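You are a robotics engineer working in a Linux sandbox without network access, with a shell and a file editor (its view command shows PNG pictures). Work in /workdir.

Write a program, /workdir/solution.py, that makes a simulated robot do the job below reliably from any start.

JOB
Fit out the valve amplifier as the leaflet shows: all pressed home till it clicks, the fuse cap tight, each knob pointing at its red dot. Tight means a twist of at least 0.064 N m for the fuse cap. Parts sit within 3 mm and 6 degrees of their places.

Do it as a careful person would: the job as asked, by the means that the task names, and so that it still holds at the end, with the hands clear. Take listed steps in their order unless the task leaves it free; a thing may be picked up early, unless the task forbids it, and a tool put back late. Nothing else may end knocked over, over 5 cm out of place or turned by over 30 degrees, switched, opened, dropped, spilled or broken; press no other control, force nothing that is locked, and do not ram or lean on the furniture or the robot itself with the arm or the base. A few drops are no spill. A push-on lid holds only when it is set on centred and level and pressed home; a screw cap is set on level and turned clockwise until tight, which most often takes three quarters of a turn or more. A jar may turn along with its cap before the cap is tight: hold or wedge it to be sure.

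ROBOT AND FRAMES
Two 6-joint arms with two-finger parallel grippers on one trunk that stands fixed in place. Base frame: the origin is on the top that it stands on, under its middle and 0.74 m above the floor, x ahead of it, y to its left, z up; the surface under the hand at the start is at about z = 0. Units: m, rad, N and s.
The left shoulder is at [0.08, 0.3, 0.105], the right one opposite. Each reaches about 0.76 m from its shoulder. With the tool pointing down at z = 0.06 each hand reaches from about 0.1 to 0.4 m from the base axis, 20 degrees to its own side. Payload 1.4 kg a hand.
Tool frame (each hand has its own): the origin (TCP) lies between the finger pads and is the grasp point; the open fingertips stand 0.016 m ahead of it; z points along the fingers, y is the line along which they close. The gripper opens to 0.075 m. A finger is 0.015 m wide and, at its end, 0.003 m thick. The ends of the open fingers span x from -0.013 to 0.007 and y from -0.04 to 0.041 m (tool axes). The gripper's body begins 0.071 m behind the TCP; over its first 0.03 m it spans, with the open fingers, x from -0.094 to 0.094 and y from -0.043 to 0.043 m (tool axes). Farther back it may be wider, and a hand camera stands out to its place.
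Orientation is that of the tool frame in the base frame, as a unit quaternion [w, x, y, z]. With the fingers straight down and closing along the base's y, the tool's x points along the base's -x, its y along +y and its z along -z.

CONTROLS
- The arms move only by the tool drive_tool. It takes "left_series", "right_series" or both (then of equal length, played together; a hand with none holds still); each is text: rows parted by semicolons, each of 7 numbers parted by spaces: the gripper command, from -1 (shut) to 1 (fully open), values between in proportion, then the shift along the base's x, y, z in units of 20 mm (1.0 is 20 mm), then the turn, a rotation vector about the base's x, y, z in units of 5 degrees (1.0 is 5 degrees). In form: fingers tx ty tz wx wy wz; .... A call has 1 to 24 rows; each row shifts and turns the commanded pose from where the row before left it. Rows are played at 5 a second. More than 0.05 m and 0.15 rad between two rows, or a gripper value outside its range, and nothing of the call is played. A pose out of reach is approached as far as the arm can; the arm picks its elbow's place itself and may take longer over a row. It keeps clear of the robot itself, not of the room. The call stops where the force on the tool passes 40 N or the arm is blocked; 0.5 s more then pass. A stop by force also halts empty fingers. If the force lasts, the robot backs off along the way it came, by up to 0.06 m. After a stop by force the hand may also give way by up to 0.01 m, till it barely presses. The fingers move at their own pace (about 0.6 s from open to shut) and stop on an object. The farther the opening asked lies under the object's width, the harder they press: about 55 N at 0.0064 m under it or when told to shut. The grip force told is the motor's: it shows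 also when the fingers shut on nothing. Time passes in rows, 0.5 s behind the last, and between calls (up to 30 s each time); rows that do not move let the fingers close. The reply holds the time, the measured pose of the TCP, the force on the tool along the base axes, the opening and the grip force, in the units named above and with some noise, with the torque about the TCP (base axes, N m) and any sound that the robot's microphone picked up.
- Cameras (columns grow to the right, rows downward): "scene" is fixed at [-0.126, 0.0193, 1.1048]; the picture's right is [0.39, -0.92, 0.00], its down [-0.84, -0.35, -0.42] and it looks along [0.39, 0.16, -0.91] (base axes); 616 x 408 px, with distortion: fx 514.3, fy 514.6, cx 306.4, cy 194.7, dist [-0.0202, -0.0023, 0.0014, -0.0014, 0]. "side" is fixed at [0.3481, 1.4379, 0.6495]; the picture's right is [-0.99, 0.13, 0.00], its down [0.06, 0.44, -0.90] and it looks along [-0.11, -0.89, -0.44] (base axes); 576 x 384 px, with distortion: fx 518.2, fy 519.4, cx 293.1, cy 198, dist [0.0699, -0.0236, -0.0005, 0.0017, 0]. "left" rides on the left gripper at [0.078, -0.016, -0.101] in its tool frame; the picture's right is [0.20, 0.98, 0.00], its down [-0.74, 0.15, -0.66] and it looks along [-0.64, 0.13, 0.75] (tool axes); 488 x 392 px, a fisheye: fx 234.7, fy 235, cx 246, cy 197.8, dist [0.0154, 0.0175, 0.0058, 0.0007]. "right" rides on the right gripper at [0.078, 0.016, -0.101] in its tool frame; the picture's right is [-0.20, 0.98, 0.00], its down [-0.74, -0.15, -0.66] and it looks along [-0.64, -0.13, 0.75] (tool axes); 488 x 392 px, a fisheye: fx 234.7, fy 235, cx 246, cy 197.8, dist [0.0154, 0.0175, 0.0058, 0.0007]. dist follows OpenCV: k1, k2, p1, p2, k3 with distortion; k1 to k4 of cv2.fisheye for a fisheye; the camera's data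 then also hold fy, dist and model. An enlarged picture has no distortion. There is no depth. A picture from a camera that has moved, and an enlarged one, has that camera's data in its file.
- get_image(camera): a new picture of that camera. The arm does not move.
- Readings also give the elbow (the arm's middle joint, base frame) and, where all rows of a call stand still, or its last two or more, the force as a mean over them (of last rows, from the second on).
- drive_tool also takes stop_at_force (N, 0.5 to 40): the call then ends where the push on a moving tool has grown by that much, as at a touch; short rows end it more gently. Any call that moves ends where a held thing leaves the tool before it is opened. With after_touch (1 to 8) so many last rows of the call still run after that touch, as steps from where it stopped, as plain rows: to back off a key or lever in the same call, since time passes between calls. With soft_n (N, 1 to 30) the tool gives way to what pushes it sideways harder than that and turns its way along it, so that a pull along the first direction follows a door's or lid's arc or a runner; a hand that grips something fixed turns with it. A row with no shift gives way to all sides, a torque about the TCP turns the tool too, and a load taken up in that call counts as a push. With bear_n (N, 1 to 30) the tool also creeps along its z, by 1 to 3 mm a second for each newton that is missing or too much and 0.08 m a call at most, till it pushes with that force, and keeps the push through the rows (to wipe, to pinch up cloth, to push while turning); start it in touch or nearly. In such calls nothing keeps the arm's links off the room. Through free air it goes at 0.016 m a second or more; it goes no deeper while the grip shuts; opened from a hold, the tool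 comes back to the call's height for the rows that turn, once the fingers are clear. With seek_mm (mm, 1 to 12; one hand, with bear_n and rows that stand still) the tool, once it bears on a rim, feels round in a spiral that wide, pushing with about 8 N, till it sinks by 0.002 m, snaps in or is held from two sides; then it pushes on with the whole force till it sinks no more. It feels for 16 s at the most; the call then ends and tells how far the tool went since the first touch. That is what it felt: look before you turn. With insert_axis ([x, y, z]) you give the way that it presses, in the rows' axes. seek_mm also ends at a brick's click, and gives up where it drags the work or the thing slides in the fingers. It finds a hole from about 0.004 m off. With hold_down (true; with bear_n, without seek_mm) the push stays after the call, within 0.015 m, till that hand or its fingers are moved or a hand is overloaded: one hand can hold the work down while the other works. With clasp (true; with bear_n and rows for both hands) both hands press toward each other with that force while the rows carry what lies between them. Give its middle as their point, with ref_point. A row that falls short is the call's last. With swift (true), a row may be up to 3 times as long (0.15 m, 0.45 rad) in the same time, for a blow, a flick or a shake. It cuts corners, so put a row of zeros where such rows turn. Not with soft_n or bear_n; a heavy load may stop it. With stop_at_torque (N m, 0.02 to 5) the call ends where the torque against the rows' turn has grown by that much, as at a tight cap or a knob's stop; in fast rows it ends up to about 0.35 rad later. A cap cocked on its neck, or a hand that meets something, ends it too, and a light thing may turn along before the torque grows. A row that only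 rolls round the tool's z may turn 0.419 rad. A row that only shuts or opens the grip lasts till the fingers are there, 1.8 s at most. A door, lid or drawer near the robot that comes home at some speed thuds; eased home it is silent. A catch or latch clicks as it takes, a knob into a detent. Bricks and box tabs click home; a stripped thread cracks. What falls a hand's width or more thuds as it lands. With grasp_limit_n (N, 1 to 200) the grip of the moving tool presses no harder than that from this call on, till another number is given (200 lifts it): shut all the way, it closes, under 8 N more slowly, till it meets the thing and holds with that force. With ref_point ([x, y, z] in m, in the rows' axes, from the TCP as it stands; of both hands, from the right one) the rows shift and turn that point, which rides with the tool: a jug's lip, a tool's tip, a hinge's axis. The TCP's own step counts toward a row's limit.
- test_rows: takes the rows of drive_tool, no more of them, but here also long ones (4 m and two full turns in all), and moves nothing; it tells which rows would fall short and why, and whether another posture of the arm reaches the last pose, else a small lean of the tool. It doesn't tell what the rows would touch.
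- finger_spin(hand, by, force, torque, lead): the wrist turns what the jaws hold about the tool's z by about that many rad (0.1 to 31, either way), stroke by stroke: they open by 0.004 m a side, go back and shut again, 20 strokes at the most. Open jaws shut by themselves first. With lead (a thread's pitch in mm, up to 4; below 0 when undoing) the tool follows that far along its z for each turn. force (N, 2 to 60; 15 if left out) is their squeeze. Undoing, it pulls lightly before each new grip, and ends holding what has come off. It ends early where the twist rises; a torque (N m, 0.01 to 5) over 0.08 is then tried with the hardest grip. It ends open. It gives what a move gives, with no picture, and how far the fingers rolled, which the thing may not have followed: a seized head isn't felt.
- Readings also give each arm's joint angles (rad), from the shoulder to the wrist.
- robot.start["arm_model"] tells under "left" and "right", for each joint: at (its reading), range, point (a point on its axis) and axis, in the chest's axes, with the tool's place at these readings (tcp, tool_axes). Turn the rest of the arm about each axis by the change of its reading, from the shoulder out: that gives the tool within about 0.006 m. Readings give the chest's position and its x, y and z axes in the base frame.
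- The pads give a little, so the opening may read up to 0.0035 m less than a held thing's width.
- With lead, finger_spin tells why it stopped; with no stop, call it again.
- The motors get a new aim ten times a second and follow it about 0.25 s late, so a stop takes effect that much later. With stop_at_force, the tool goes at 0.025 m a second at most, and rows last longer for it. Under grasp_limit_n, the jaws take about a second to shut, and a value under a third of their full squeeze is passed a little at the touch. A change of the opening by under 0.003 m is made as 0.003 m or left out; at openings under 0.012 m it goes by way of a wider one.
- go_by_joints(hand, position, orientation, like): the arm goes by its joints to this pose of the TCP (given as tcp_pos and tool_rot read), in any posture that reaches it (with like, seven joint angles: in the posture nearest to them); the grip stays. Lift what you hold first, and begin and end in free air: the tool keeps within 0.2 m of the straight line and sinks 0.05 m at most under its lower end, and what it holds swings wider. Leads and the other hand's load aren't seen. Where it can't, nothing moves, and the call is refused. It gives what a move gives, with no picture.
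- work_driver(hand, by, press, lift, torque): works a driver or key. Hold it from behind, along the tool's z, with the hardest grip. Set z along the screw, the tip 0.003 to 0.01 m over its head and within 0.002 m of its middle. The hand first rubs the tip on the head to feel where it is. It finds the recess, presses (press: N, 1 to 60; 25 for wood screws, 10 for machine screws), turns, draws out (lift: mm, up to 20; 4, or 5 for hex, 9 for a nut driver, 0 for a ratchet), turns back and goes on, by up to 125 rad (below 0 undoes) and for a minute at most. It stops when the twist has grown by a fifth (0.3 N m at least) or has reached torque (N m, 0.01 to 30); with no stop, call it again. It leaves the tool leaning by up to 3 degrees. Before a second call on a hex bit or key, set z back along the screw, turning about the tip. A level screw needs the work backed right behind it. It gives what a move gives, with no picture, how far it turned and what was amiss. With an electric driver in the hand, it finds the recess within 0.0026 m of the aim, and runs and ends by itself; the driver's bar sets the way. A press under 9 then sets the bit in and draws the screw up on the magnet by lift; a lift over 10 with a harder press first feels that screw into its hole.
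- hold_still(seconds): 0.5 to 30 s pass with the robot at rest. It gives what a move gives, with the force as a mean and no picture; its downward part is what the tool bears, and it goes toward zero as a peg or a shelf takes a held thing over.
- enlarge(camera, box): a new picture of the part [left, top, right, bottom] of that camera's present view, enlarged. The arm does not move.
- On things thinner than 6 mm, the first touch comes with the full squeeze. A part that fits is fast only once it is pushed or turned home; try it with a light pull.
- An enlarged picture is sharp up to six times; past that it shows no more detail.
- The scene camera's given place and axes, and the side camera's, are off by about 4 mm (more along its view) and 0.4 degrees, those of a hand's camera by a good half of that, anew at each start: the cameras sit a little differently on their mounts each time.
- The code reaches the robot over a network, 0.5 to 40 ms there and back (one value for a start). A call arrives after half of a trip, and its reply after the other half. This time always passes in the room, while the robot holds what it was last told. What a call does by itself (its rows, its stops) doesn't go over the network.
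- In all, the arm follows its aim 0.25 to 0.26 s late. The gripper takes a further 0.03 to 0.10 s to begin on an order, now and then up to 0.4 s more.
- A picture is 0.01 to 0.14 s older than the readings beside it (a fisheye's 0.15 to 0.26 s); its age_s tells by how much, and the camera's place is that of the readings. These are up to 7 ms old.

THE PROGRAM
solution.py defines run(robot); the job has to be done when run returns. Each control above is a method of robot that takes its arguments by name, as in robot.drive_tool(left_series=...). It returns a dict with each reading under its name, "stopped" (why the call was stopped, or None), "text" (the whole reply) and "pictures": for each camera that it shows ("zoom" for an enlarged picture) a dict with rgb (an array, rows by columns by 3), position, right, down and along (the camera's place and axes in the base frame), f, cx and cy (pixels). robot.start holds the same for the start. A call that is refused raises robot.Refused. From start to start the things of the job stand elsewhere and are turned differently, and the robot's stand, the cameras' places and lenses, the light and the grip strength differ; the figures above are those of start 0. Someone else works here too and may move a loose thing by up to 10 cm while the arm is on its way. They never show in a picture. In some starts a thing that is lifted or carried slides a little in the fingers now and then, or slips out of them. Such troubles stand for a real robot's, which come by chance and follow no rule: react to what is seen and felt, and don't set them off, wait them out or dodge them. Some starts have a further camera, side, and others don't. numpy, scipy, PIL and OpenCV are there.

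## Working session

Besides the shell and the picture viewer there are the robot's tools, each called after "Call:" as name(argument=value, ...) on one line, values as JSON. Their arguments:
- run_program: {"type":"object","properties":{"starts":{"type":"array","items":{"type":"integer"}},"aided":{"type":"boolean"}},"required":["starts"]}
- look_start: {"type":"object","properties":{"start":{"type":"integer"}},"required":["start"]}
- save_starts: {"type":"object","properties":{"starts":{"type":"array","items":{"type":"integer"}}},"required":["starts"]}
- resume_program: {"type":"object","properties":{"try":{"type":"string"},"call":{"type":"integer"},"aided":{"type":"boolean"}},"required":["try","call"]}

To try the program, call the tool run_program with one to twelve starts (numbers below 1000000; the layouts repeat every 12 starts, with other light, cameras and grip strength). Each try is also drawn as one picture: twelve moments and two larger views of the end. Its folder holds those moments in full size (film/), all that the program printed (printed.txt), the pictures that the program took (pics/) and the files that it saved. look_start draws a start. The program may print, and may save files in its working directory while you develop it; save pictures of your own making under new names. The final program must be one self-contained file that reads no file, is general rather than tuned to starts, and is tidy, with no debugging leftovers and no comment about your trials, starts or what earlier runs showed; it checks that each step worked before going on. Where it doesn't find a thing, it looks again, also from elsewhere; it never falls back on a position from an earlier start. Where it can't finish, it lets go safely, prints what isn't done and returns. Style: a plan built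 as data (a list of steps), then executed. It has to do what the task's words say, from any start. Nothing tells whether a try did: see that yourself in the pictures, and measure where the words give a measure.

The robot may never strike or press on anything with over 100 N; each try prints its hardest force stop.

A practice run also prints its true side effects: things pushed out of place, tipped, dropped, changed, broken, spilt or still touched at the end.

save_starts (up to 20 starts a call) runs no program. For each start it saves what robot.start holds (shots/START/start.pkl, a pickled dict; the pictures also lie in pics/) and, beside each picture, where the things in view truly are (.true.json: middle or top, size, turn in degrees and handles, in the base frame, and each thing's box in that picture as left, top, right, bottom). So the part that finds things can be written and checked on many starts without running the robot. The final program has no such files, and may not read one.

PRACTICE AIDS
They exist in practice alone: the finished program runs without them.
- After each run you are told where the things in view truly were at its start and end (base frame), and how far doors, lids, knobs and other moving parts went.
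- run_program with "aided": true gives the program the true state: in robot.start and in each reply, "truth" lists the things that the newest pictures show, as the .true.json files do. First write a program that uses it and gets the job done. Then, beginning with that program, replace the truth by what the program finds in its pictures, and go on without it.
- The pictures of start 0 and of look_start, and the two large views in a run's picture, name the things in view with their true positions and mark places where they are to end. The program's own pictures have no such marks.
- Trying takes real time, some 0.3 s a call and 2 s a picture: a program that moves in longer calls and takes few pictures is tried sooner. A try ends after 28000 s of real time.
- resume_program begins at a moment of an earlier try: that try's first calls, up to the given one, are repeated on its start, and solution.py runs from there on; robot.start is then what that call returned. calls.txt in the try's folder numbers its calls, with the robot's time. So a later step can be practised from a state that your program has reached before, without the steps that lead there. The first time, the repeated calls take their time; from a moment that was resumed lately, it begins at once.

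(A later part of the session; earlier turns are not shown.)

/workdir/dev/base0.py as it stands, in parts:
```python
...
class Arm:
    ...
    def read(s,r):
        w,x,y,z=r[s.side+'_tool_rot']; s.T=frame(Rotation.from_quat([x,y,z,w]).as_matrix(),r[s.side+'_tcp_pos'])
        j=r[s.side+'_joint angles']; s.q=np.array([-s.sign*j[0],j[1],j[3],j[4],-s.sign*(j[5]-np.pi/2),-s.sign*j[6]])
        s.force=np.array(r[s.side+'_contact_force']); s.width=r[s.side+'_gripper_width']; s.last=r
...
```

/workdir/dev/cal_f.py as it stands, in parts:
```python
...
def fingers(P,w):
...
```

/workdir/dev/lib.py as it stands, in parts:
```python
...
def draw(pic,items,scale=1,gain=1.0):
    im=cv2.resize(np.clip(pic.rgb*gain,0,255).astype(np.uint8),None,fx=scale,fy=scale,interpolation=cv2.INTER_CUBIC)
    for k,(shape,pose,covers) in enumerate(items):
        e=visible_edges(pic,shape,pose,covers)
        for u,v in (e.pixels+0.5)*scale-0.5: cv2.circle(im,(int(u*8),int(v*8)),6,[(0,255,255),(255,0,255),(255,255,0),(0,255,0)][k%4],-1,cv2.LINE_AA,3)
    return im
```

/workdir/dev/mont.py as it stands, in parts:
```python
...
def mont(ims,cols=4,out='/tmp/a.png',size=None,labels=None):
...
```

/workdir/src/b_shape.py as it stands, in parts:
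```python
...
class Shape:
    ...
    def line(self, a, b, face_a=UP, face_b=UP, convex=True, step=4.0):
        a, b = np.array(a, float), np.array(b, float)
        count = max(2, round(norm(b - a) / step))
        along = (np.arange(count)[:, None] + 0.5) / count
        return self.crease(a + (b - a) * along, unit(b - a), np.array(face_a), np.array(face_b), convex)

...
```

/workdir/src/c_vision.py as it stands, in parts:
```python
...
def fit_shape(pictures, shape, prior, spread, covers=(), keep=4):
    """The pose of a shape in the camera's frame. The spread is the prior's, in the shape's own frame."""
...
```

```bash
cd /workdir/dev && for f in lib.py mont.py truth.py ba.py cal_models.py cal_c.py cal_parts.py cal_p2.py cal_f.py e2.py; do echo "#### $f"; cat $f; done
```

```text
#### lib.py
import glob,pickle,sys,time
for f in sorted(glob.glob('/workdir/src/[a-y]*.py')): exec(compile(open(f).read(),f,'exec'))
from mont import mont
np.set_printoptions(precision=4,suppress=True,linewidth=170)
def draw(pic,items,scale=1,gain=1.0):
    im=cv2.resize(np.clip(pic.rgb*gain,0,255).astype(np.uint8),None,fx=scale,fy=scale,interpolation=cv2.INTER_CUBIC)
    for k,(shape,pose,covers) in enumerate(items):
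        e=visible_edges(pic,shape,pose,covers)
        for u,v in (e.pixels+0.5)*scale-0.5: cv2.circle(im,(int(u*8),int(v*8)),6,[(0,255,255),(255,0,255),(255,255,0),(0,255,0)][k%4],-1,cv2.LINE_AA,3)
    return im
#### mont.py
import numpy as np, cv2
def mont(ims,cols=4,out='/tmp/a.png',size=None,labels=None):
    if size: ims=[cv2.resize(i,size,interpolation=cv2.INTER_AREA) for i in ims]
    h=max(i.shape[0] for i in ims); w=max(i.shape[1] for i in ims); rows=(len(ims)+cols-1)//cols
    W=np.zeros((rows*h,cols*w,3),np.uint8)
    for k,i in enumerate(ims):
        if i.ndim==2: i=np.dstack([i]*3)
        y,x=k//cols*h,k%cols*w
        W[y:y+i.shape[0],x:x+i.shape[1]]=np.clip(i,0,255)
        if labels is not None: cv2.putText(W,str(labels[k]),(x+3,y+14),0,0.5,(0,255,255),1,cv2.LINE_AA)
    cv2.imwrite(out,W[:,:,::-1])
#### truth.py
import json,glob
def things(s):
    T={}
    for f in sorted(glob.glob(f'/workdir/shots/{s}/pics/*.true.json')):
        for t in json.load(open(f))['things']:
            T[(t['name'],tuple(t['centre']))]=t
    return [T[k] for k in sorted(T)]
#### ba.py
from lib import *
def adjust(build,P,free,views,widths=(2,1.5,1,1,0.7,0.5,0.5,0.4),pose_sd=None,nuis=True,psd=3.0):
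    """views: list of dict(pics,pose,covers). joint fit of params (mm) and poses"""
    P={k:v+(np.random.rand()*0.004 if k in free else 0) for k,v in P.items()}; nu=np.zeros(4)
    for w in widths:
        S=build(P); Sd=[build({**P,k:P[k]+1e-5}) for k in free]
        nf=len(free)+4; H=np.eye(nf)/psd**2; H[-4:,-4:]=np.eye(4)*(1 if nuis else 1e9); b=np.zeros(nf); keep=[]; tot=[]
        for v in views:
            eye=inv(v['pose'])[:3,3]; p0=S.edges(eye)[0]
            D=[]
            for s in Sd:
                p1=s.edges(eye)[0]
                D.append((p1-p0)/1e-5 if p1.shape==p0.shape else 0*p0)
            D=np.stack(D,1)
            Hv=np.zeros((nf+6,nf+6)); bv=np.zeros(nf+6)
            for pic in v['pics']:
                e=visible_edges(pic,S,v['pose'],v['covers'])
                if len(e.index)==0: continue
                zoom=1.0 if 'dist' in pic.data else np.sqrt(max(min(pic.data['f'],1400)/235,1))
                where,clear=edge_peaks(e,np.ceil(2.5*w*zoom+1))
                N=np.zeros((len(e.index),4)); k=0 if pic.fisheye else 2; N[:,k:k+2]=e.normals
                where=where-(N@nu)[:,None]
                lk=clear*np.exp(-0.5*(where/zoom/w)**2); wt=lk/(lk.sum(1,keepdims=True)+0.25)/(w*zoom)**2*(0.2 if pic.fisheye else 1)
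                J=np.c_[np.einsum('nfk,nk->nf',D[e.index],e.slope[:,:3]),N,e.slope]
                Hv+=J.T@(J*wt.sum(1)[:,None]); bv+=J.T@(wt*where).sum(1); tot.append(lk.max(1).mean())
            Hv[nf:,nf:]+=v.get('trust',np.diag([1e4]*3+[1e2]*3))
            if 'prior' in v: bv[nf:]-=v['trust']@twist(inv(v['prior'])@v['pose'])
            K=np.linalg.inv(Hv[nf:,nf:]); H+=Hv[:nf,:nf]-Hv[:nf,nf:]@K@Hv[nf:,:nf]; b+=bv[:nf]-Hv[:nf,nf:]@K@bv[nf:]; keep.append((K,Hv[nf:,:nf],bv[nf:]))
        d=np.linalg.solve(H,b)
        for k,x in zip(free,d): P[k]+=x
        nu+=d[-4:]
        for v,(K,Hp,bp) in zip(views,keep): v['pose']=v['pose']@nudge(K@(bp-Hp@d))
        print(w,round(np.mean(tot),3),nu.round(2),flush=True)
    sd=np.sqrt(np.diag(np.linalg.inv(H)))
    print(' '.join(f'{k}={P[k]:.2f}'+(f'(±{s:.1f})' if s>0.08 else '') for k,s in zip(free,sd)))
    return P
#### cal_models.py
from lib import *
PC=dict(top=52.,ox0=-57,ox1=0,ox2=57,oy=48,oR=15.6,oh=11,orr=11,ofl=1,v1x=-133,v1y=-35,v2x=-82.3,v2y=-14,vF=16,vFh=1,vR=11.3,vh=12,vr=7.6,vfl=5,
  kx0=-40,kx1=15,kx2=70,ky=-52,kN=7.2,kNh=2,kr=2.9,kh=13,dy=-32.5,dr=3.3,fx=100.3,fy=-12,fF=10.5,fFh=3,fR=6.3,fh=20,fr=4,lx=135.5,ly=-52,lN=10,lNh=2.5,lr=4.4,lh=12,
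  sx=161,sy0=5,sy1=-80,sr=2.7,sh=0.6,tx0=95,tx1=165,ty0=36,ty1=70,th=62,ex=169.6,ey=89.6,ez=-0.6)
def chassis(P):
    g=type('P',(),P); s=Shape(); t=g.top
    for x in (g.ox0,g.ox1,g.ox2): s.lathe(x,g.oy,[(g.oR,t),(g.oR,t+g.oh),(g.orr,t+g.oh),(g.orr,t+g.ofl),(0,t+g.ofl)])
    for x,y in ((g.v1x,g.v1y),(g.v2x,g.v2y)): s.lathe(x,y,[(g.vF,t),(g.vF,t+g.vFh),(g.vR,t+g.vFh),(g.vR,t+g.vh),(g.vr,t+g.vh),(g.vr,t+g.vfl),(0,t+g.vfl)],smooth=(0,))
    for x in (g.kx0,g.kx1,g.kx2):
        s.prism(polygon(x,g.ky,g.kN,6,np.pi/6),t,t+g.kNh,step=2.4,foot=False).lathe(x,g.ky,[(g.kr,t+g.kNh),(g.kr,t+g.kh),(0,t+g.kh)]).ring(x,g.dy,g.dr,t)
    s.lathe(g.fx,g.fy,[(g.fF,t),(g.fF,t+g.fFh),(g.fR,t+g.fFh),(g.fR,t+g.fh),(g.fr,t+g.fh),(g.fr,t+5)],smooth=(5,))
    s.prism(polygon(g.lx,g.ly,g.lN,6,np.pi/6),t,t+g.lNh,step=2.5,foot=False).lathe(g.lx,g.ly,[(g.lr,t+g.lNh),(g.lr,t+g.lh),(0,t+g.lh)])
    for x in (-g.sx,g.sx):
        for y in (g.sy0,g.sy1): s.ring(x,y,g.sr,t+g.sh)
    for a,b in ((g.tx0,g.tx1),(-g.tx1,-g.tx0)):
        s.prism(rectangle(a,b,g.ty0,g.ty1),t,t+g.th); s.hull([(*p,z) for p in rectangle(a+7,b-7,22,84) for z in (t,t+57)])
    s.prism(rectangle(-g.ex,g.ex,-g.ey,g.ey),0,t+g.ez,foot=False,step=6)
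    return s
def rough_fingers(w):
    s=Shape()
    for k in (-1,1):
        y=w*500
        s.hull([(x,k*(y+t),z) for x,t,z in ((-8,-3,19),(10,-3,19),(-8,6,19),(10,6,19),(0,-3,-71),(-75,-3,-71),(0,32,-62),(-75,32,-62))])
    s.hull([(x,y,z) for x in (-95,5) for y in (-85,85) for z in (-68,-200)])
    return s
MOUNT={}
if __name__=='__main__':
    S=chassis(PC); ims=[]; out=[]
    for st in (7,5,2):
        L=pickle.load(open(f'../runs/007_start{st}/log.pkl','rb')); C=L[0]['C']
        for i,l in enumerate(L):
            if l['kind']=='hand' and l['of']=='C':
                pics=[Picture(L[i+k]['pic']) for k in range(3)]
                tool=inv(pics[0].pose)@l['T']; prior=inv(pics[0].pose)@C
                A=carry_spread(inv(prior)@tool)
                spread=A@np.diag(np.r_[[6*MM]*3,[3*DEG]*3]**2)@A.T
                cov=[(rough_fingers(0.075),tool,0)]
                t=time.time(); f=fit_shape(pics,S,prior,spread,cov)
                d=twist(inv(l['T'])@C@inv(f.pose)@tool)
                print(st,i,l['side'],round(f.share,2),f.count,(d[:3]/MM).round(1),(d[3:]/DEG).round(1),l['q'].round(2),round(time.time()-t,1))
                ims.append(draw(pics[0],[(S,f.pose,cov)])); out.append((st,i,f.pose))
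    pickle.dump(out,open('/tmp/poses.pkl','wb'))
    mont(ims[::5][:8],4)
#### cal_c.py
from cal_models import *
from ba import adjust
poses=pickle.load(open('/tmp/poses2.pkl','rb')); LL={st:pickle.load(open(f'../runs/007_start{st}/log.pkl','rb')) for st in (7,5,2)}
views=[]
for st,i,pose in poses:
    L=LL[st]; pics=[Picture(L[i+k]['pic']) for k in range(3)]; tool=inv(pics[0].pose)@L[i]['T']
    views.append(dict(pics=pics,pose=pose,covers=[(rough_fingers(0.075),tool,0)]))
PC=pickle.load(open('/tmp/PC.pkl','rb')); PC['foot']=-2
def ch(P):
    s=chassis(P); o=np.array(rectangle(-170,170,-90,90))
    for a,b in zip(o,np.roll(o,-1,0)):
        n=np.cross(unit(np.r_[b-a,0]),UP); s.line((*a,P['foot']),(*b,P['foot']),n,n)
    return s
free=[k for k in PC if k not in ('top','kx1','ky','ky','kx0')]
P=adjust(ch,PC,free,views,widths=(2,1.5,1,1,1,0.7,0.7,0.7,0.7,0.7,0.5,0.5,0.5,0.5,0.4,0.4,0.4))
pickle.dump(P,open('/tmp/PC2.pkl','wb')); S=ch(P)
pickle.dump([(st,i,v['pose']) for (st,i,_),v in zip(poses,views)],open('/tmp/poses3.pkl','wb'))
mont([draw(views[k]['pics'][j],[(S,views[k]['pose'],views[k]['covers'])],2,1.3) for k,j in ((4,2),(15,2))],2)
#### cal_parts.py
from cal_models import *
from ba import adjust
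PB=dict(hx=85,hy=90,sx=58,sy=62,kx=58,ky=-62,cx=58,hr=4.2,
 shR=14,shH=64,shr=5.5,shC=1,kR=12,ks=2.5,kr0=9.7,kr1=8.8,kH=17,cR=10.2,cH=25,lR=8.7,lh=9,lr=5,lH=17,fR=3.1,fH=20)
def board(P):
    g=type('P',(),P); s=Shape(); t=20
    s.prism(rectangle(-g.hx,g.hx,-g.hy,g.hy),0,t,step=3)
    for x in (-g.sx,g.sx): s.lathe(x,g.sy,[(g.shR,t),(g.shR,t+g.shH-g.shC),(g.shR-g.shC,t+g.shH),(g.shr,t+g.shH)],smooth=(1,))
    for x in (-g.kx,0,g.kx): s.lathe(x,g.ky,[(g.kR,t),(g.kR,t+g.ks),(g.kr0,t+g.ks),(g.kr1,t+g.kH),(0,t+g.kH)])
    s.lathe(g.cx,0,[(g.cR,t),(g.cR,t+g.cH),(0,t+g.cH)])
    s.lathe(-g.cx,0,[(g.lR,t),(g.lR,t+g.lh),(g.lr,t+g.lH-1.5),(0,t+g.lH)],smooth=(1,2))
    s.ring(0,0,g.hr,t).lathe(0,0,[(g.fR,t),(g.fR,t+g.fH),(0,t+g.fH)],smooth=(0,))
    return s
PV=dict(hx=65,hy=90,rx=35,py=65,ox=-35,oy=60,oR=15.8,oh=18,oG=15,oH=62,rR=16,rh=18,pR=10.4,pH=40,hr=11)
def block(P,both=False):
    g=type('P',(),P); s=Shape(); t=20
    s.prism(rectangle(-g.hx,g.hx,-g.hy,g.hy),0,t,step=3)
    for y in (g.oy,-g.oy)[:1+both]: s.lathe(g.ox,y,[(g.oR,t),(g.oR,t+g.oh),(g.oG,t+g.oh),(g.oG,t+g.oH),(8,t+73),(0,t+75)],smooth=(2,3,4))
    if not both: s.ring(g.ox,-g.oy,g.hr,t)
    s.lathe(g.rx,0,[(g.rR,t),(g.rR,t+g.rh),(15,t+g.rh),(18.5,t+45),(13,t+62),(13,t+73),(6,t+81),(0,t+82)],smooth=(2,3,4,5,6))
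    for y in (g.py,-g.py): s.lathe(g.rx,y,[(g.pR,t),(g.pR,t+g.pH),(5,t+48),(0,t+50)],smooth=(1,2))
    return s
def tool_spread(prior,tool,p=6*MM,a=3*DEG):
    A=carry_spread(inv(prior)@tool); return A@np.diag(np.r_[[p]*3,[a]*3]**2)@A.T
if __name__=='__main__':
    out=[]
    for st in (9,18,8,4):
        L=pickle.load(open(f'../runs/008_start{st}/log.pkl','rb'))
        for i,l in enumerate(L):
            if l['kind']=='hand' and l['of'] in 'BV':
                S=board(PB) if l['of']=='B' else block(PV,st==8)
                pics=[Picture(p) for p in l['pics']]
                tool=inv(pics[0].pose)@l['T']; prior=inv(pics[0].pose)@L[0][l['of']]
                cov=[(rough_fingers(0.075),tool,0)]
                f=fit_shape(pics,S,prior,tool_spread(prior,tool),cov)
                d=twist(inv(l['T'])@L[0][l['of']]@inv(f.pose)@tool)
                print(st,i,l['side'][0],l['of'],round(f.share,2),f.count,(d[:3]/MM).round(0),(d[3:]/DEG).round(1),l['q'].round(1))
                out.append((st,i,l['of'],f.pose,f.share))
    pickle.dump(out,open('/tmp/posesP.pkl','wb'))
#### cal_p2.py
from cal_parts import *
PB=dict(hx=85,hy=90,sx=58,sy=62,kx=58,ky=-62,cx=58,lx=-58,hr=4.2,
 shR=13.8,shH=64,shr=5.8,shT=12.4,shh=62.5,kR=13.5,ks=2.8,kr0=11.3,kr1=11,kh=16.5,kr2=9.8,kH=17.8,cR=10.2,ch=23.5,cr=9.2,cH=25,lR=8.9,lh=11.5,lr=6.5,lH=15.6,fR=3.17,fr=2.9,fc=13.5,fH=19.8,pw=1.1,pl=11.5,ph=18.2)
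def board(P):
    g=type('P',(),P); s=Shape(); t=20
    s.prism(rectangle(-g.hx,g.hx,-g.hy,g.hy),0,t,step=3)
    for x in (-g.sx,g.sx): s.lathe(x,g.sy,[(g.shR,t),(g.shR,t+g.shh),(g.shT,t+g.shH),(g.shr,t+g.shH)],smooth=(1,))
    for x in (-g.kx,0,g.kx):
        s.lathe(x,g.ky,[(g.kR,t),(g.kR,t+g.ks),(g.kr0,t+g.ks),(g.kr1,t+g.kh),(g.kr2,t+g.kH),(0,t+g.kH)],smooth=(3,))
        s.prism(rectangle(x-g.pw,x+g.pw,g.ky,g.ky+g.pl),t+4,t+g.ph,step=0.8,foot=False,solid=False)
    s.lathe(g.cx,0,[(g.cR,t),(g.cR,t+g.ch),(g.cr,t+g.cH),(0,t+g.cH)],smooth=(1,))
    s.lathe(g.lx,0,[(g.lR,t),(g.lR,t+g.lh),(g.lr,t+g.lH),(0,t+g.lH)],smooth=(1,))
    s.ring(0,0,g.hr,t).lathe(0,0,[(g.fr,t),(g.fr,t+g.fc)],smooth=(0,1)).lathe(0,0,[(g.fR,t+g.fc),(g.fR,t+g.fH),(0,t+g.fH)])
    return s
PV=dict(hx=65,hy=90,rx=35,py=65,ox=-35,oy=60,hr=11,
 oR=15.8,oh=18,oG=15,oH=63,oT=11,oTz=72.5,ogR=13.8,ogz=62,ogr=10.5,ogZ=70,oP=7.5,oM=9.8,om0=26,om1=54,
 rR=16,rh=18,rG0=14.5,rB=18.5,rBz=48,rN=13,rNz=61,rH=72,rT=9,rTz=79,rgR=11.3,rgz=70,rgr=8.5,rgZ=77,rP=7.3,rM=9.6,rm0=26.5,rm1=56,
 pR=10.3,pH=39,pT=6,pTz=45.5,pgR=9.3,pgz=38.5,pgr=5.5,pgZ=44,pP=5,pM=6.6,pm0=10.5,pm1=31.5,pD=9.7,pd=3)
def innards(s,x,y,t,P,M,m0,m1,gR,gz,gr,gZ):
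    s.lathe(x,y,[(P,t+m0),(P,t+m1-0.3)],smooth=(1,)).ring(x,y,M,t+m0).lathe(x,y,[(M,t+m1-0.3),(M,t+m1),(0,t+m1)],smooth=(0,)).lathe(x,y,[(gR,t+gz),(gr,t+gZ),(0,t+gZ)])
def block(P,both=False):
    g=type('P',(),P); s=Shape(); t=20
    s.prism(rectangle(-g.hx,g.hx,-g.hy,g.hy),0,t,step=3)
    for y in (g.oy,-g.oy)[:1+both]:
        s.lathe(g.ox,y,[(g.oR,t),(g.oR,t+g.oh),(0,t+g.oh)]).lathe(g.ox,y,[(g.oG,t+g.oh),(g.oG,t+g.oH),(g.oT,t+g.oTz),(0,t+75.5)],smooth=range(9),solid=False)
        innards(s,g.ox,y,t,g.oP,g.oM,g.om0,g.om1,g.ogR,g.ogz,g.ogr,g.ogZ)
    if not both: s.ring(g.ox,-g.oy,g.hr,t)
    s.lathe(g.rx,0,[(g.rR,t),(g.rR,t+g.rh),(0,t+g.rh)]).lathe(g.rx,0,[(g.rG0,t+g.rh),(g.rB,t+g.rBz),(g.rN,t+g.rNz),(g.rN,t+g.rH),(g.rT,t+g.rTz),(0,t+82)],smooth=range(9),solid=False)
    innards(s,g.rx,0,t,g.rP,g.rM,g.rm0,g.rm1,g.rgR,g.rgz,g.rgr,g.rgZ)
    for y in (g.py,-g.py):
        s.lathe(g.rx,y,[(g.pR,t+2),(g.pR,t+g.pH),(g.pT,t+g.pTz),(1.2,t+50.3)],smooth=range(9),solid=False).lathe(g.rx,y,[(g.pD,t),(g.pD,t+g.pd),(0,t+g.pd)])
        innards(s,g.rx,y,t,g.pP,g.pM,g.pm0,g.pm1,g.pgR,g.pgz,g.pgr,g.pgZ)
    return s
if __name__=='__main__':
    poses=pickle.load(open('/tmp/posesP.pkl','rb')); LL={st:pickle.load(open(f'../runs/008_start{st}/log.pkl','rb')) for st in (9,18,8,4)}
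    of=sys.argv[1]; views=[]
    for st,i,o,pose,sh in poses:
        if o!=of or sh<0.33 or (o=='V' and st==8): continue
        l=LL[st][i]; pics=[Picture(p) for p in l['pics']]; tool=inv(pics[0].pose)@l['T']
        views.append(dict(pics=pics,pose=pose,covers=[(rough_fingers(0.075),tool,0)]))
    if of=='B': views=views[::2]
    b,P0,fix=(board,PB,('hx','hy','ky')) if of=='B' else (block,PV,('hx','hy'))
    P=adjust(b,P0,[k for k in P0 if k not in fix],views,widths=(2,2,1.5,1.5,1,1,1,0.7,0.7,0.7,0.5,0.5,0.5,0.4,0.4,0.4),nuis=False)
    pickle.dump(P,open(f'/tmp/P{of}.pkl','wb')); S=b(P)
    mont([draw(views[k]['pics'][j],[(S,views[k]['pose'],views[k]['covers'])],1,1.3) for k,j in ((1,1),(1,2),(4,3),(4,4))],4,out=f'/tmp/{of}.png')
#### cal_f.py
from lib import *
PF=dict(ax=5,bx=7.5,cx=-12,dx=-46,ex=5,et=3.2,fx=5.6,ft=7.5,fz=-8,gx=7.5,gt=27,tx=3.5,tz=14.5,uz=16.5)
def fingers(P,w):
    g=type('P',(),P); s=Shape()
    for k in (-1,1):
        def p(x,t,z): return (x,k*(w*500+t),z)
        F=(1,0,0); I=(0,-k,0); 
        s.line(p(g.ax,0,9),p(g.bx,0,-45),F,I,step=3).line(p(g.cx,0,12),p(g.dx,0,-30),I,I,step=2)
        s.line(p(g.ex,g.et,10),p(g.fx,g.ft,g.fz),F,F,step=1).line(p(g.fx,g.ft,g.fz),p(g.gx,g.gt,-45),F,F,step=2)
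        s.line(p(g.tx,0.4,g.tz),p(g.tx,2.4,g.tz),F,F,step=0.25).line(p(-7,0,g.uz),p(1,0,g.uz),I,I,step=1)
    return s
def mount(side):
    k=1 if side=='left' else -1
    R=Rotation.from_matrix(np.c_[(0.2031*k,0.9792,0),(-0.7381,0.153*k,-0.657),(-0.6433,0.1335*k,0.7539)]).as_matrix()
    return frame(R,(0.078,-0.0165*k,-0.1007))
if __name__=='__main__':
    views=[]
    for st in (9,18,8,4):
        L=pickle.load(open(f'../runs/008_start{st}/log.pkl','rb'))
        for side in ('left','right'):
            M=[twist(inv(mount(side))@inv(l['T'])@Picture(l['pics'][0]).pose) for l in L if l.get('side')==side]; print(st,side,(np.mean(M,0)*1e3).round(1),(np.std(M,0)*1e3).round(1))
            pics=[(Picture(p),round(l['width'],4)) for l in L if l.get('side')==side and l['width']>0.03 for p in (l['pics'] if l['of']=='F' else l['pics'][:1])]
            views.append(dict(st=st,side=side,pics=pics,pose=inv(mount(side))))
    sp=np.diag(np.r_[[2.5*MM]*3,[0.3*DEG]*3]**2); P={k:v+0.0013 for k,v in PF.items()}; free=list(P)
    for v in views:
        A=carry_spread(mount(v['side'])); v['sp']=A@sp@A.T; v['prior']=v['pose']
        v['pose']=fit_shape([p for p,w in v['pics'] if w>0.07][::-1][1:],fingers(P,0.075),v['pose'],v['sp']).pose
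    for w in (3,3,2,2,1.5,1.5,1,1,1,1,0.7,0.7,0.7,0.5,0.5,0.5):
        nf=len(free); H=np.eye(nf)/4; b=np.zeros(nf); keep=[]; tot=[]
        for v in views:
            Hv=np.zeros((nf+6,nf+6)); bv=np.zeros(nf+6); eye=inv(v['pose'])[:3,3]; cache={}
            for pic,ww in v['pics']:
                if ww not in cache:
                    S=fingers(P,ww); p0=S.edges(eye)[0]; cache[ww]=S,np.stack([(fingers({**P,k:P[k]+1e-5},ww).edges(eye)[0]-p0)/1e-5 for k in free],1)
                S,D=cache[ww]; e=visible_edges(pic,S,v['pose'])
                zoom=1.0 if 'dist' in pic.data else np.sqrt(pic.data['f']/235)
                where,clear=edge_peaks(e,np.ceil(2.5*w*zoom+1)); lk=clear*np.exp(-0.5*(where/zoom/w)**2); wt=lk/(lk.sum(1,keepdims=True)+0.25)/(w*zoom)**2*(0.02 if pic.fisheye else 0.2)
                J=np.c_[np.einsum('nfk,nk->nf',D[e.index],e.slope[:,:3]),e.slope]
                Hv+=J.T@(J*wt.sum(1)[:,None]); bv+=J.T@(wt*where).sum(1); tot.append(lk.max(1).mean())
            tr=np.linalg.inv(v['sp']); Hv[nf:,nf:]+=tr; bv[nf:]-=tr@twist(inv(v['prior'])@v['pose'])
            K=np.linalg.inv(Hv[nf:,nf:]); H+=Hv[:nf,:nf]-Hv[:nf,nf:]@K@Hv[nf:,:nf]; b+=bv[:nf]-Hv[:nf,nf:]@K@bv[nf:]; keep.append((K,Hv[nf:,:nf],bv[nf:]))
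        d=np.linalg.solve(H,b)
        for k,x in zip(free,d): P[k]+=x
        for v,(K,Hp,bp) in zip(views,keep): v['pose']=v['pose']@nudge(K@(bp-Hp@d))
    print(np.mean(tot),' '.join(f'{k}={P[k]:.2f}(±{s:.1f})' for k,s in zip(free,np.sqrt(np.diag(np.linalg.inv(H))))))
    for v in views:
        M=inv(v['pose']); print(v['st'],v['side'],((M-mount(v['side']))[:3,3]/MM).round(2),(rotvec(M[:3,:3]@mount(v['side'])[:3,:3].T)/DEG).round(2))
    mont([draw(p,[(fingers(P,w),v['pose'],())],1,2) for v in (views[2],views[5]) for p,w in v['pics'][-3:]],3)
#### e2.py
def run(robot):
    log=[]
    T=robot.start['truth']
    A={s:Arm(robot,s) for s in ('left','right')}
    for a in A.values():
        a.joints(np.array([0,0.0,1.45,1.45,0,0]),np.array([a.sign*1.3,-0.3,1.3,1.4,0,0]))
    r=robot.get_image(camera='scene'); p=r['pictures']['scene']; T=r['truth']+T
    def find(n): return [t for t in T if n in t['name']][0]
    def fr(t): return frame(turn(2,np.radians(t['yaw'])),[*t['centre'][:2],0])
    C=fr(find('chassis')); B=fr(find('fuse cap'))@frame(p=(-0.058,0,0)); V=fr(find('rectif'))@frame(p=(-0.035,0,0))
    log.append(dict(kind='scene',pic=p,C=C,B=B,V=V,truth=T))
    def shoot(a,name,pts=(),half=55,boxes=()):
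        a.rows([np.zeros(6)]*2)
        r=robot.get_image(camera=a.side); p=r['pictures'][a.side]; pics=[p]; boxes=list(boxes)
        for P in pts:
            u,v=project(p,P)[0]
            if half<u<488-half and half<v<280: boxes.append([int(u-half),int(v-half),int(u+half),int(v+half)])
        for b in boxes: pics.append(robot.enlarge(camera=a.side,box=b)['pictures']['zoom'])
        log.append(dict(kind='hand',side=a.side,of=name,pics=pics,T=a.T,q=a.q,width=a.width))
    for a in A.values():
        home=np.array([a.sign*1.3,-0.3,1.3,1.4,0,0])
        for name,F,names in (('B',B,('knob','lens','fuse','shield')),('V',V,('output','rectif','preamp'))):
            pts=list({tuple(t['centre']) for t in T if any(n in t['name'] for n in names)})
            c=F[:3,3]; az=np.arctan2(*(c-a.base)[1::-1]); first=True
            if abs(az)>1.3 or np.linalg.norm(c-a.base)>0.45: continue
            for da,lean,back,z in ((0,0.0,0.0,0.13),(0.5,0.2,0.03,0.135),(-0.5,0.2,0.03,0.135),(0,0.45,0.07,0.125),(0.6,0.5,0.07,0.125),(-0.6,0.5,0.07,0.125),(0.0,0.8,0.09,0.125)):
                P=c-back*np.array([np.cos(az+da),np.sin(az+da),0]); P[2]=z+(0.015 if name=='V' else 0)
                qq=ik(a.base,frame(down(az+da,lean),P))
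                if not ok(qq) or qq[1]<-0.9 or qq[2]>2.5: continue
                if first: a.joints(np.r_[qq[0],0,1.45,1.45,0,0],qq); first=False
                else: a.joints(qq)
                shoot(a,name,np.array(pts))
            if not first: a.joints(np.r_[a.q[0],0,1.45,1.45,0,0])
        a.joints(np.array([0,0.0,1.45,1.45,0,0]))
        for w in (0.075,0.035,0.01):
            a.set_grip(w); shoot(a,'F',boxes=[[160,120,330,290]] if w>0.07 else [[185,135,305,255]])
        a.set_grip(0.075)
        a.joints(home)
    pickle.dump(log,open('log.pkl','wb'))
```

View /workdir/start0/pics/000_scene.png

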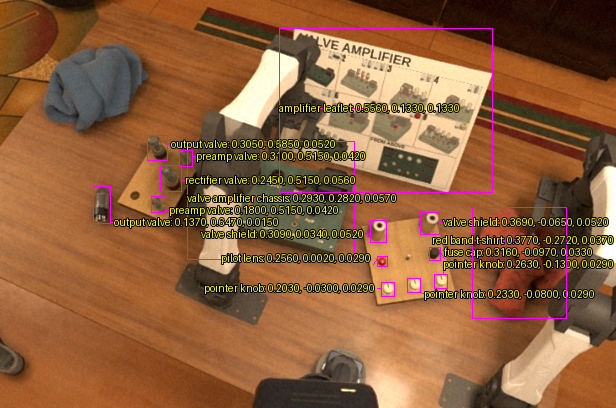

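```bash
cd /workdir/dev && sed -i 's/np.clip(pic.rgb\*gain,0,255)/np.clip(pic.rgb*float(gain),0,255)/' lib.py && cat > /tmp/v.py <<'E'
import sys; sys.path.insert(0,'/workdir/dev')
from lib import *
L=pickle.load(open('/workdir/runs/008_start18/log.pkl','rb'))
ims=[]
for l in L:
    if l.get('of')=='F' and l['side']=='left':
        for p in l['pics'][1:]: ims.append(np.clip(255*(p['rgb']/255.)**0.6*1.2,0,255).astype(np.uint8))
L=pickle.load(open('/workdir/runs/008_start8/log.pkl','rb'))
for l in L:
    if l.get('of')=='F' and l['side']=='right':
        for p in l['pics'][1:]: ims.append(np.clip(255*(p['rgb']/255.)**0.6*1.2,0,255).astype(np.uint8))
mont(ims,3)
E
python /tmp/v.py; ls /tmp/*.pkl
```

```text
/tmp/PB.pkl
/tmp/PC.pkl
/tmp/PC2.pkl
/tmp/PV.pkl
/tmp/poses.pkl
/tmp/poses2.pkl
/tmp/poses3.pkl
/tmp/posesP.pkl
```

View /tmp/a.png

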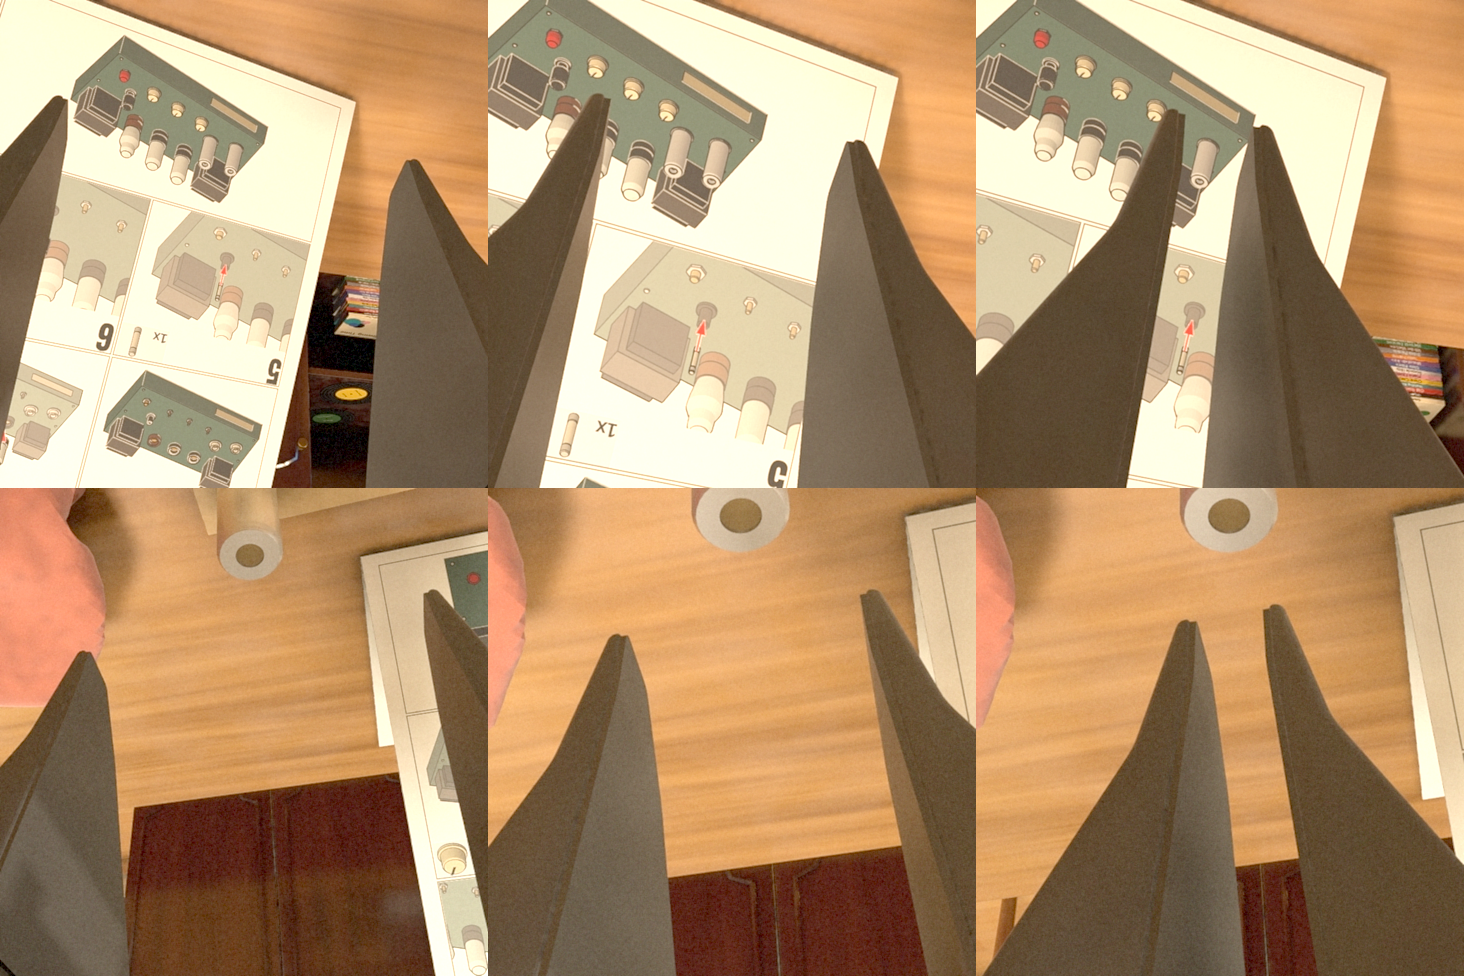

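```bash
cd /workdir/dev && python - <<'E'
import re
s=open('cal_f.py').read()
s=s.replace("PF=dict(ax=5,bx=7.5,cx=-12,dx=-46,ex=5,et=3.2,fx=5.6,ft=7.5,fz=-8,gx=7.5,gt=27,tx=3.5,tz=14.5,uz=16.5)",
"PF=dict(cx=-9,dx=-41,ex=4.5,et=3.3,fx=4.8,ft=7.8,fz=-13,gx=6.5,gt=26.8,tx=2,tz=14.5,uz=15,vz=15)")
s=s.replace("s.line(p(g.ax,0,9),p(g.bx,0,-45),F,I,step=3).line(p(g.cx,0,12),p(g.dx,0,-30),I,I,step=2)","s.line(p(g.cx,0,12),p(g.dx,0,-30),I,I,step=2)")
s=s.replace("p(-7,0,g.uz),p(1,0,g.uz),I,I,step=1)","p(-6,0,g.uz),p(0,0,g.vz),I,I,step=0.6)")
s=s.replace("v['pose']=fit_shape([p for p,w in v['pics'] if w>0.07][::-1][1:],fingers(P,0.075),v['pose'],v['sp']).pose",
"pp,ww=v['pics'][-3]; v['pose']=fit_shape([pp],fingers(P,ww),v['pose'],v['sp']).pose")
s=s.replace("mont([draw(p,[(fingers(P,w),v['pose'],())],1,2) for v in (views[2],views[5]) for p,w in v['pics'][-3:]],3)",
"mont([draw(p,[(fingers(P,w),v['pose'],())],2,1.3)[100:700] for v in (views[2],views[5]) for p,w in v['pics'][-1:]],2)")
s=s.replace("l['width']>0.03","l['width']>0.005").replace("pp,ww=v['pics'][-3]","pp,ww=v['pics'][-3]")
open('cal_f.py','w').write(s)
E
time python cal_f.py
```

```text
9 left [ 0.   0.1  0.   1.3 -1.5 -0.3] [0.2 0.2 0.3 1.  0.7 1. ]
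9 right [ 0.  -0.5 -0.4  1.3 -1.1  0.1] [0.6 0.4 0.5 1.  0.9 1.1]
18 left [ 0.2 -0.1 -0.3  0.5 -0.   0.8] [0.4 0.2 0.2 1.1 1.1 0.9]
18 right [0.1 0.2 0.9 0.8 0.1 1. ] [0.6 0.3 0.4 1.4 0.7 1.1]
8 left [ 0.1 -0.3 -0.5  0.1  0.2  0.8] [0.1 0.2 0.1 1.1 0.7 0.8]
8 right [ 0.7 -0.3 -0.1  0.4  0.6  0.9] [0.2 0.2 0.4 0.9 0.7 0.7]
4 left [ 0.4 -0.1 -0.3  0.5  0.5 -0.9] [0.3 0.2 0.2 1.1 0.6 0.6]
4 right [-0.1  0.1  0.7  0.1  0.6 -0.9] [0.5 0.1 0.2 0.9 0.8 0.6]
0.5864423417992093 cx=-7.73(±0.7) dx=-39.51(±0.7) ex=5.76(±0.6) et=3.77(±0.1) fx=5.86(±0.6) ft=8.40(±0.1) fz=-15.74(±0.7) gx=3.92(±0.7) gt=29.28(±0.7) tx=4.55(±1.2) tz=16.62(±1.6) uz=13.67(±0.7) vz=14.69(±0.7)
9 left [-4.14  3.49  3.27] [-0.16  0.07 -0.18]
9 right [ 2.21  0.53 -3.29] [ 0.16 -0.14  0.02]
18 left [-0.87  2.49  1.79] [ 0.12 -0.02 -0.14]
18 right [ 2.23 -1.51 -5.26] [ 0.17  0.04 -0.12]
8 left [-2.73 -0.23  5.77] [ 0.05 -0.07 -0.13]
8 right [ 0.93 -2.15  0.59] [ 0.04  0.05 -0.02]
4 left [ 1.95  0.68 -1.48] [-0.06  0.1  -0.2 ]
4 right [ 0.56 -1.5  -1.38] [ 0.02 -0.02  0.42]
real	0m9.673s
user	0m7.939s
sys	0m0.567s
```

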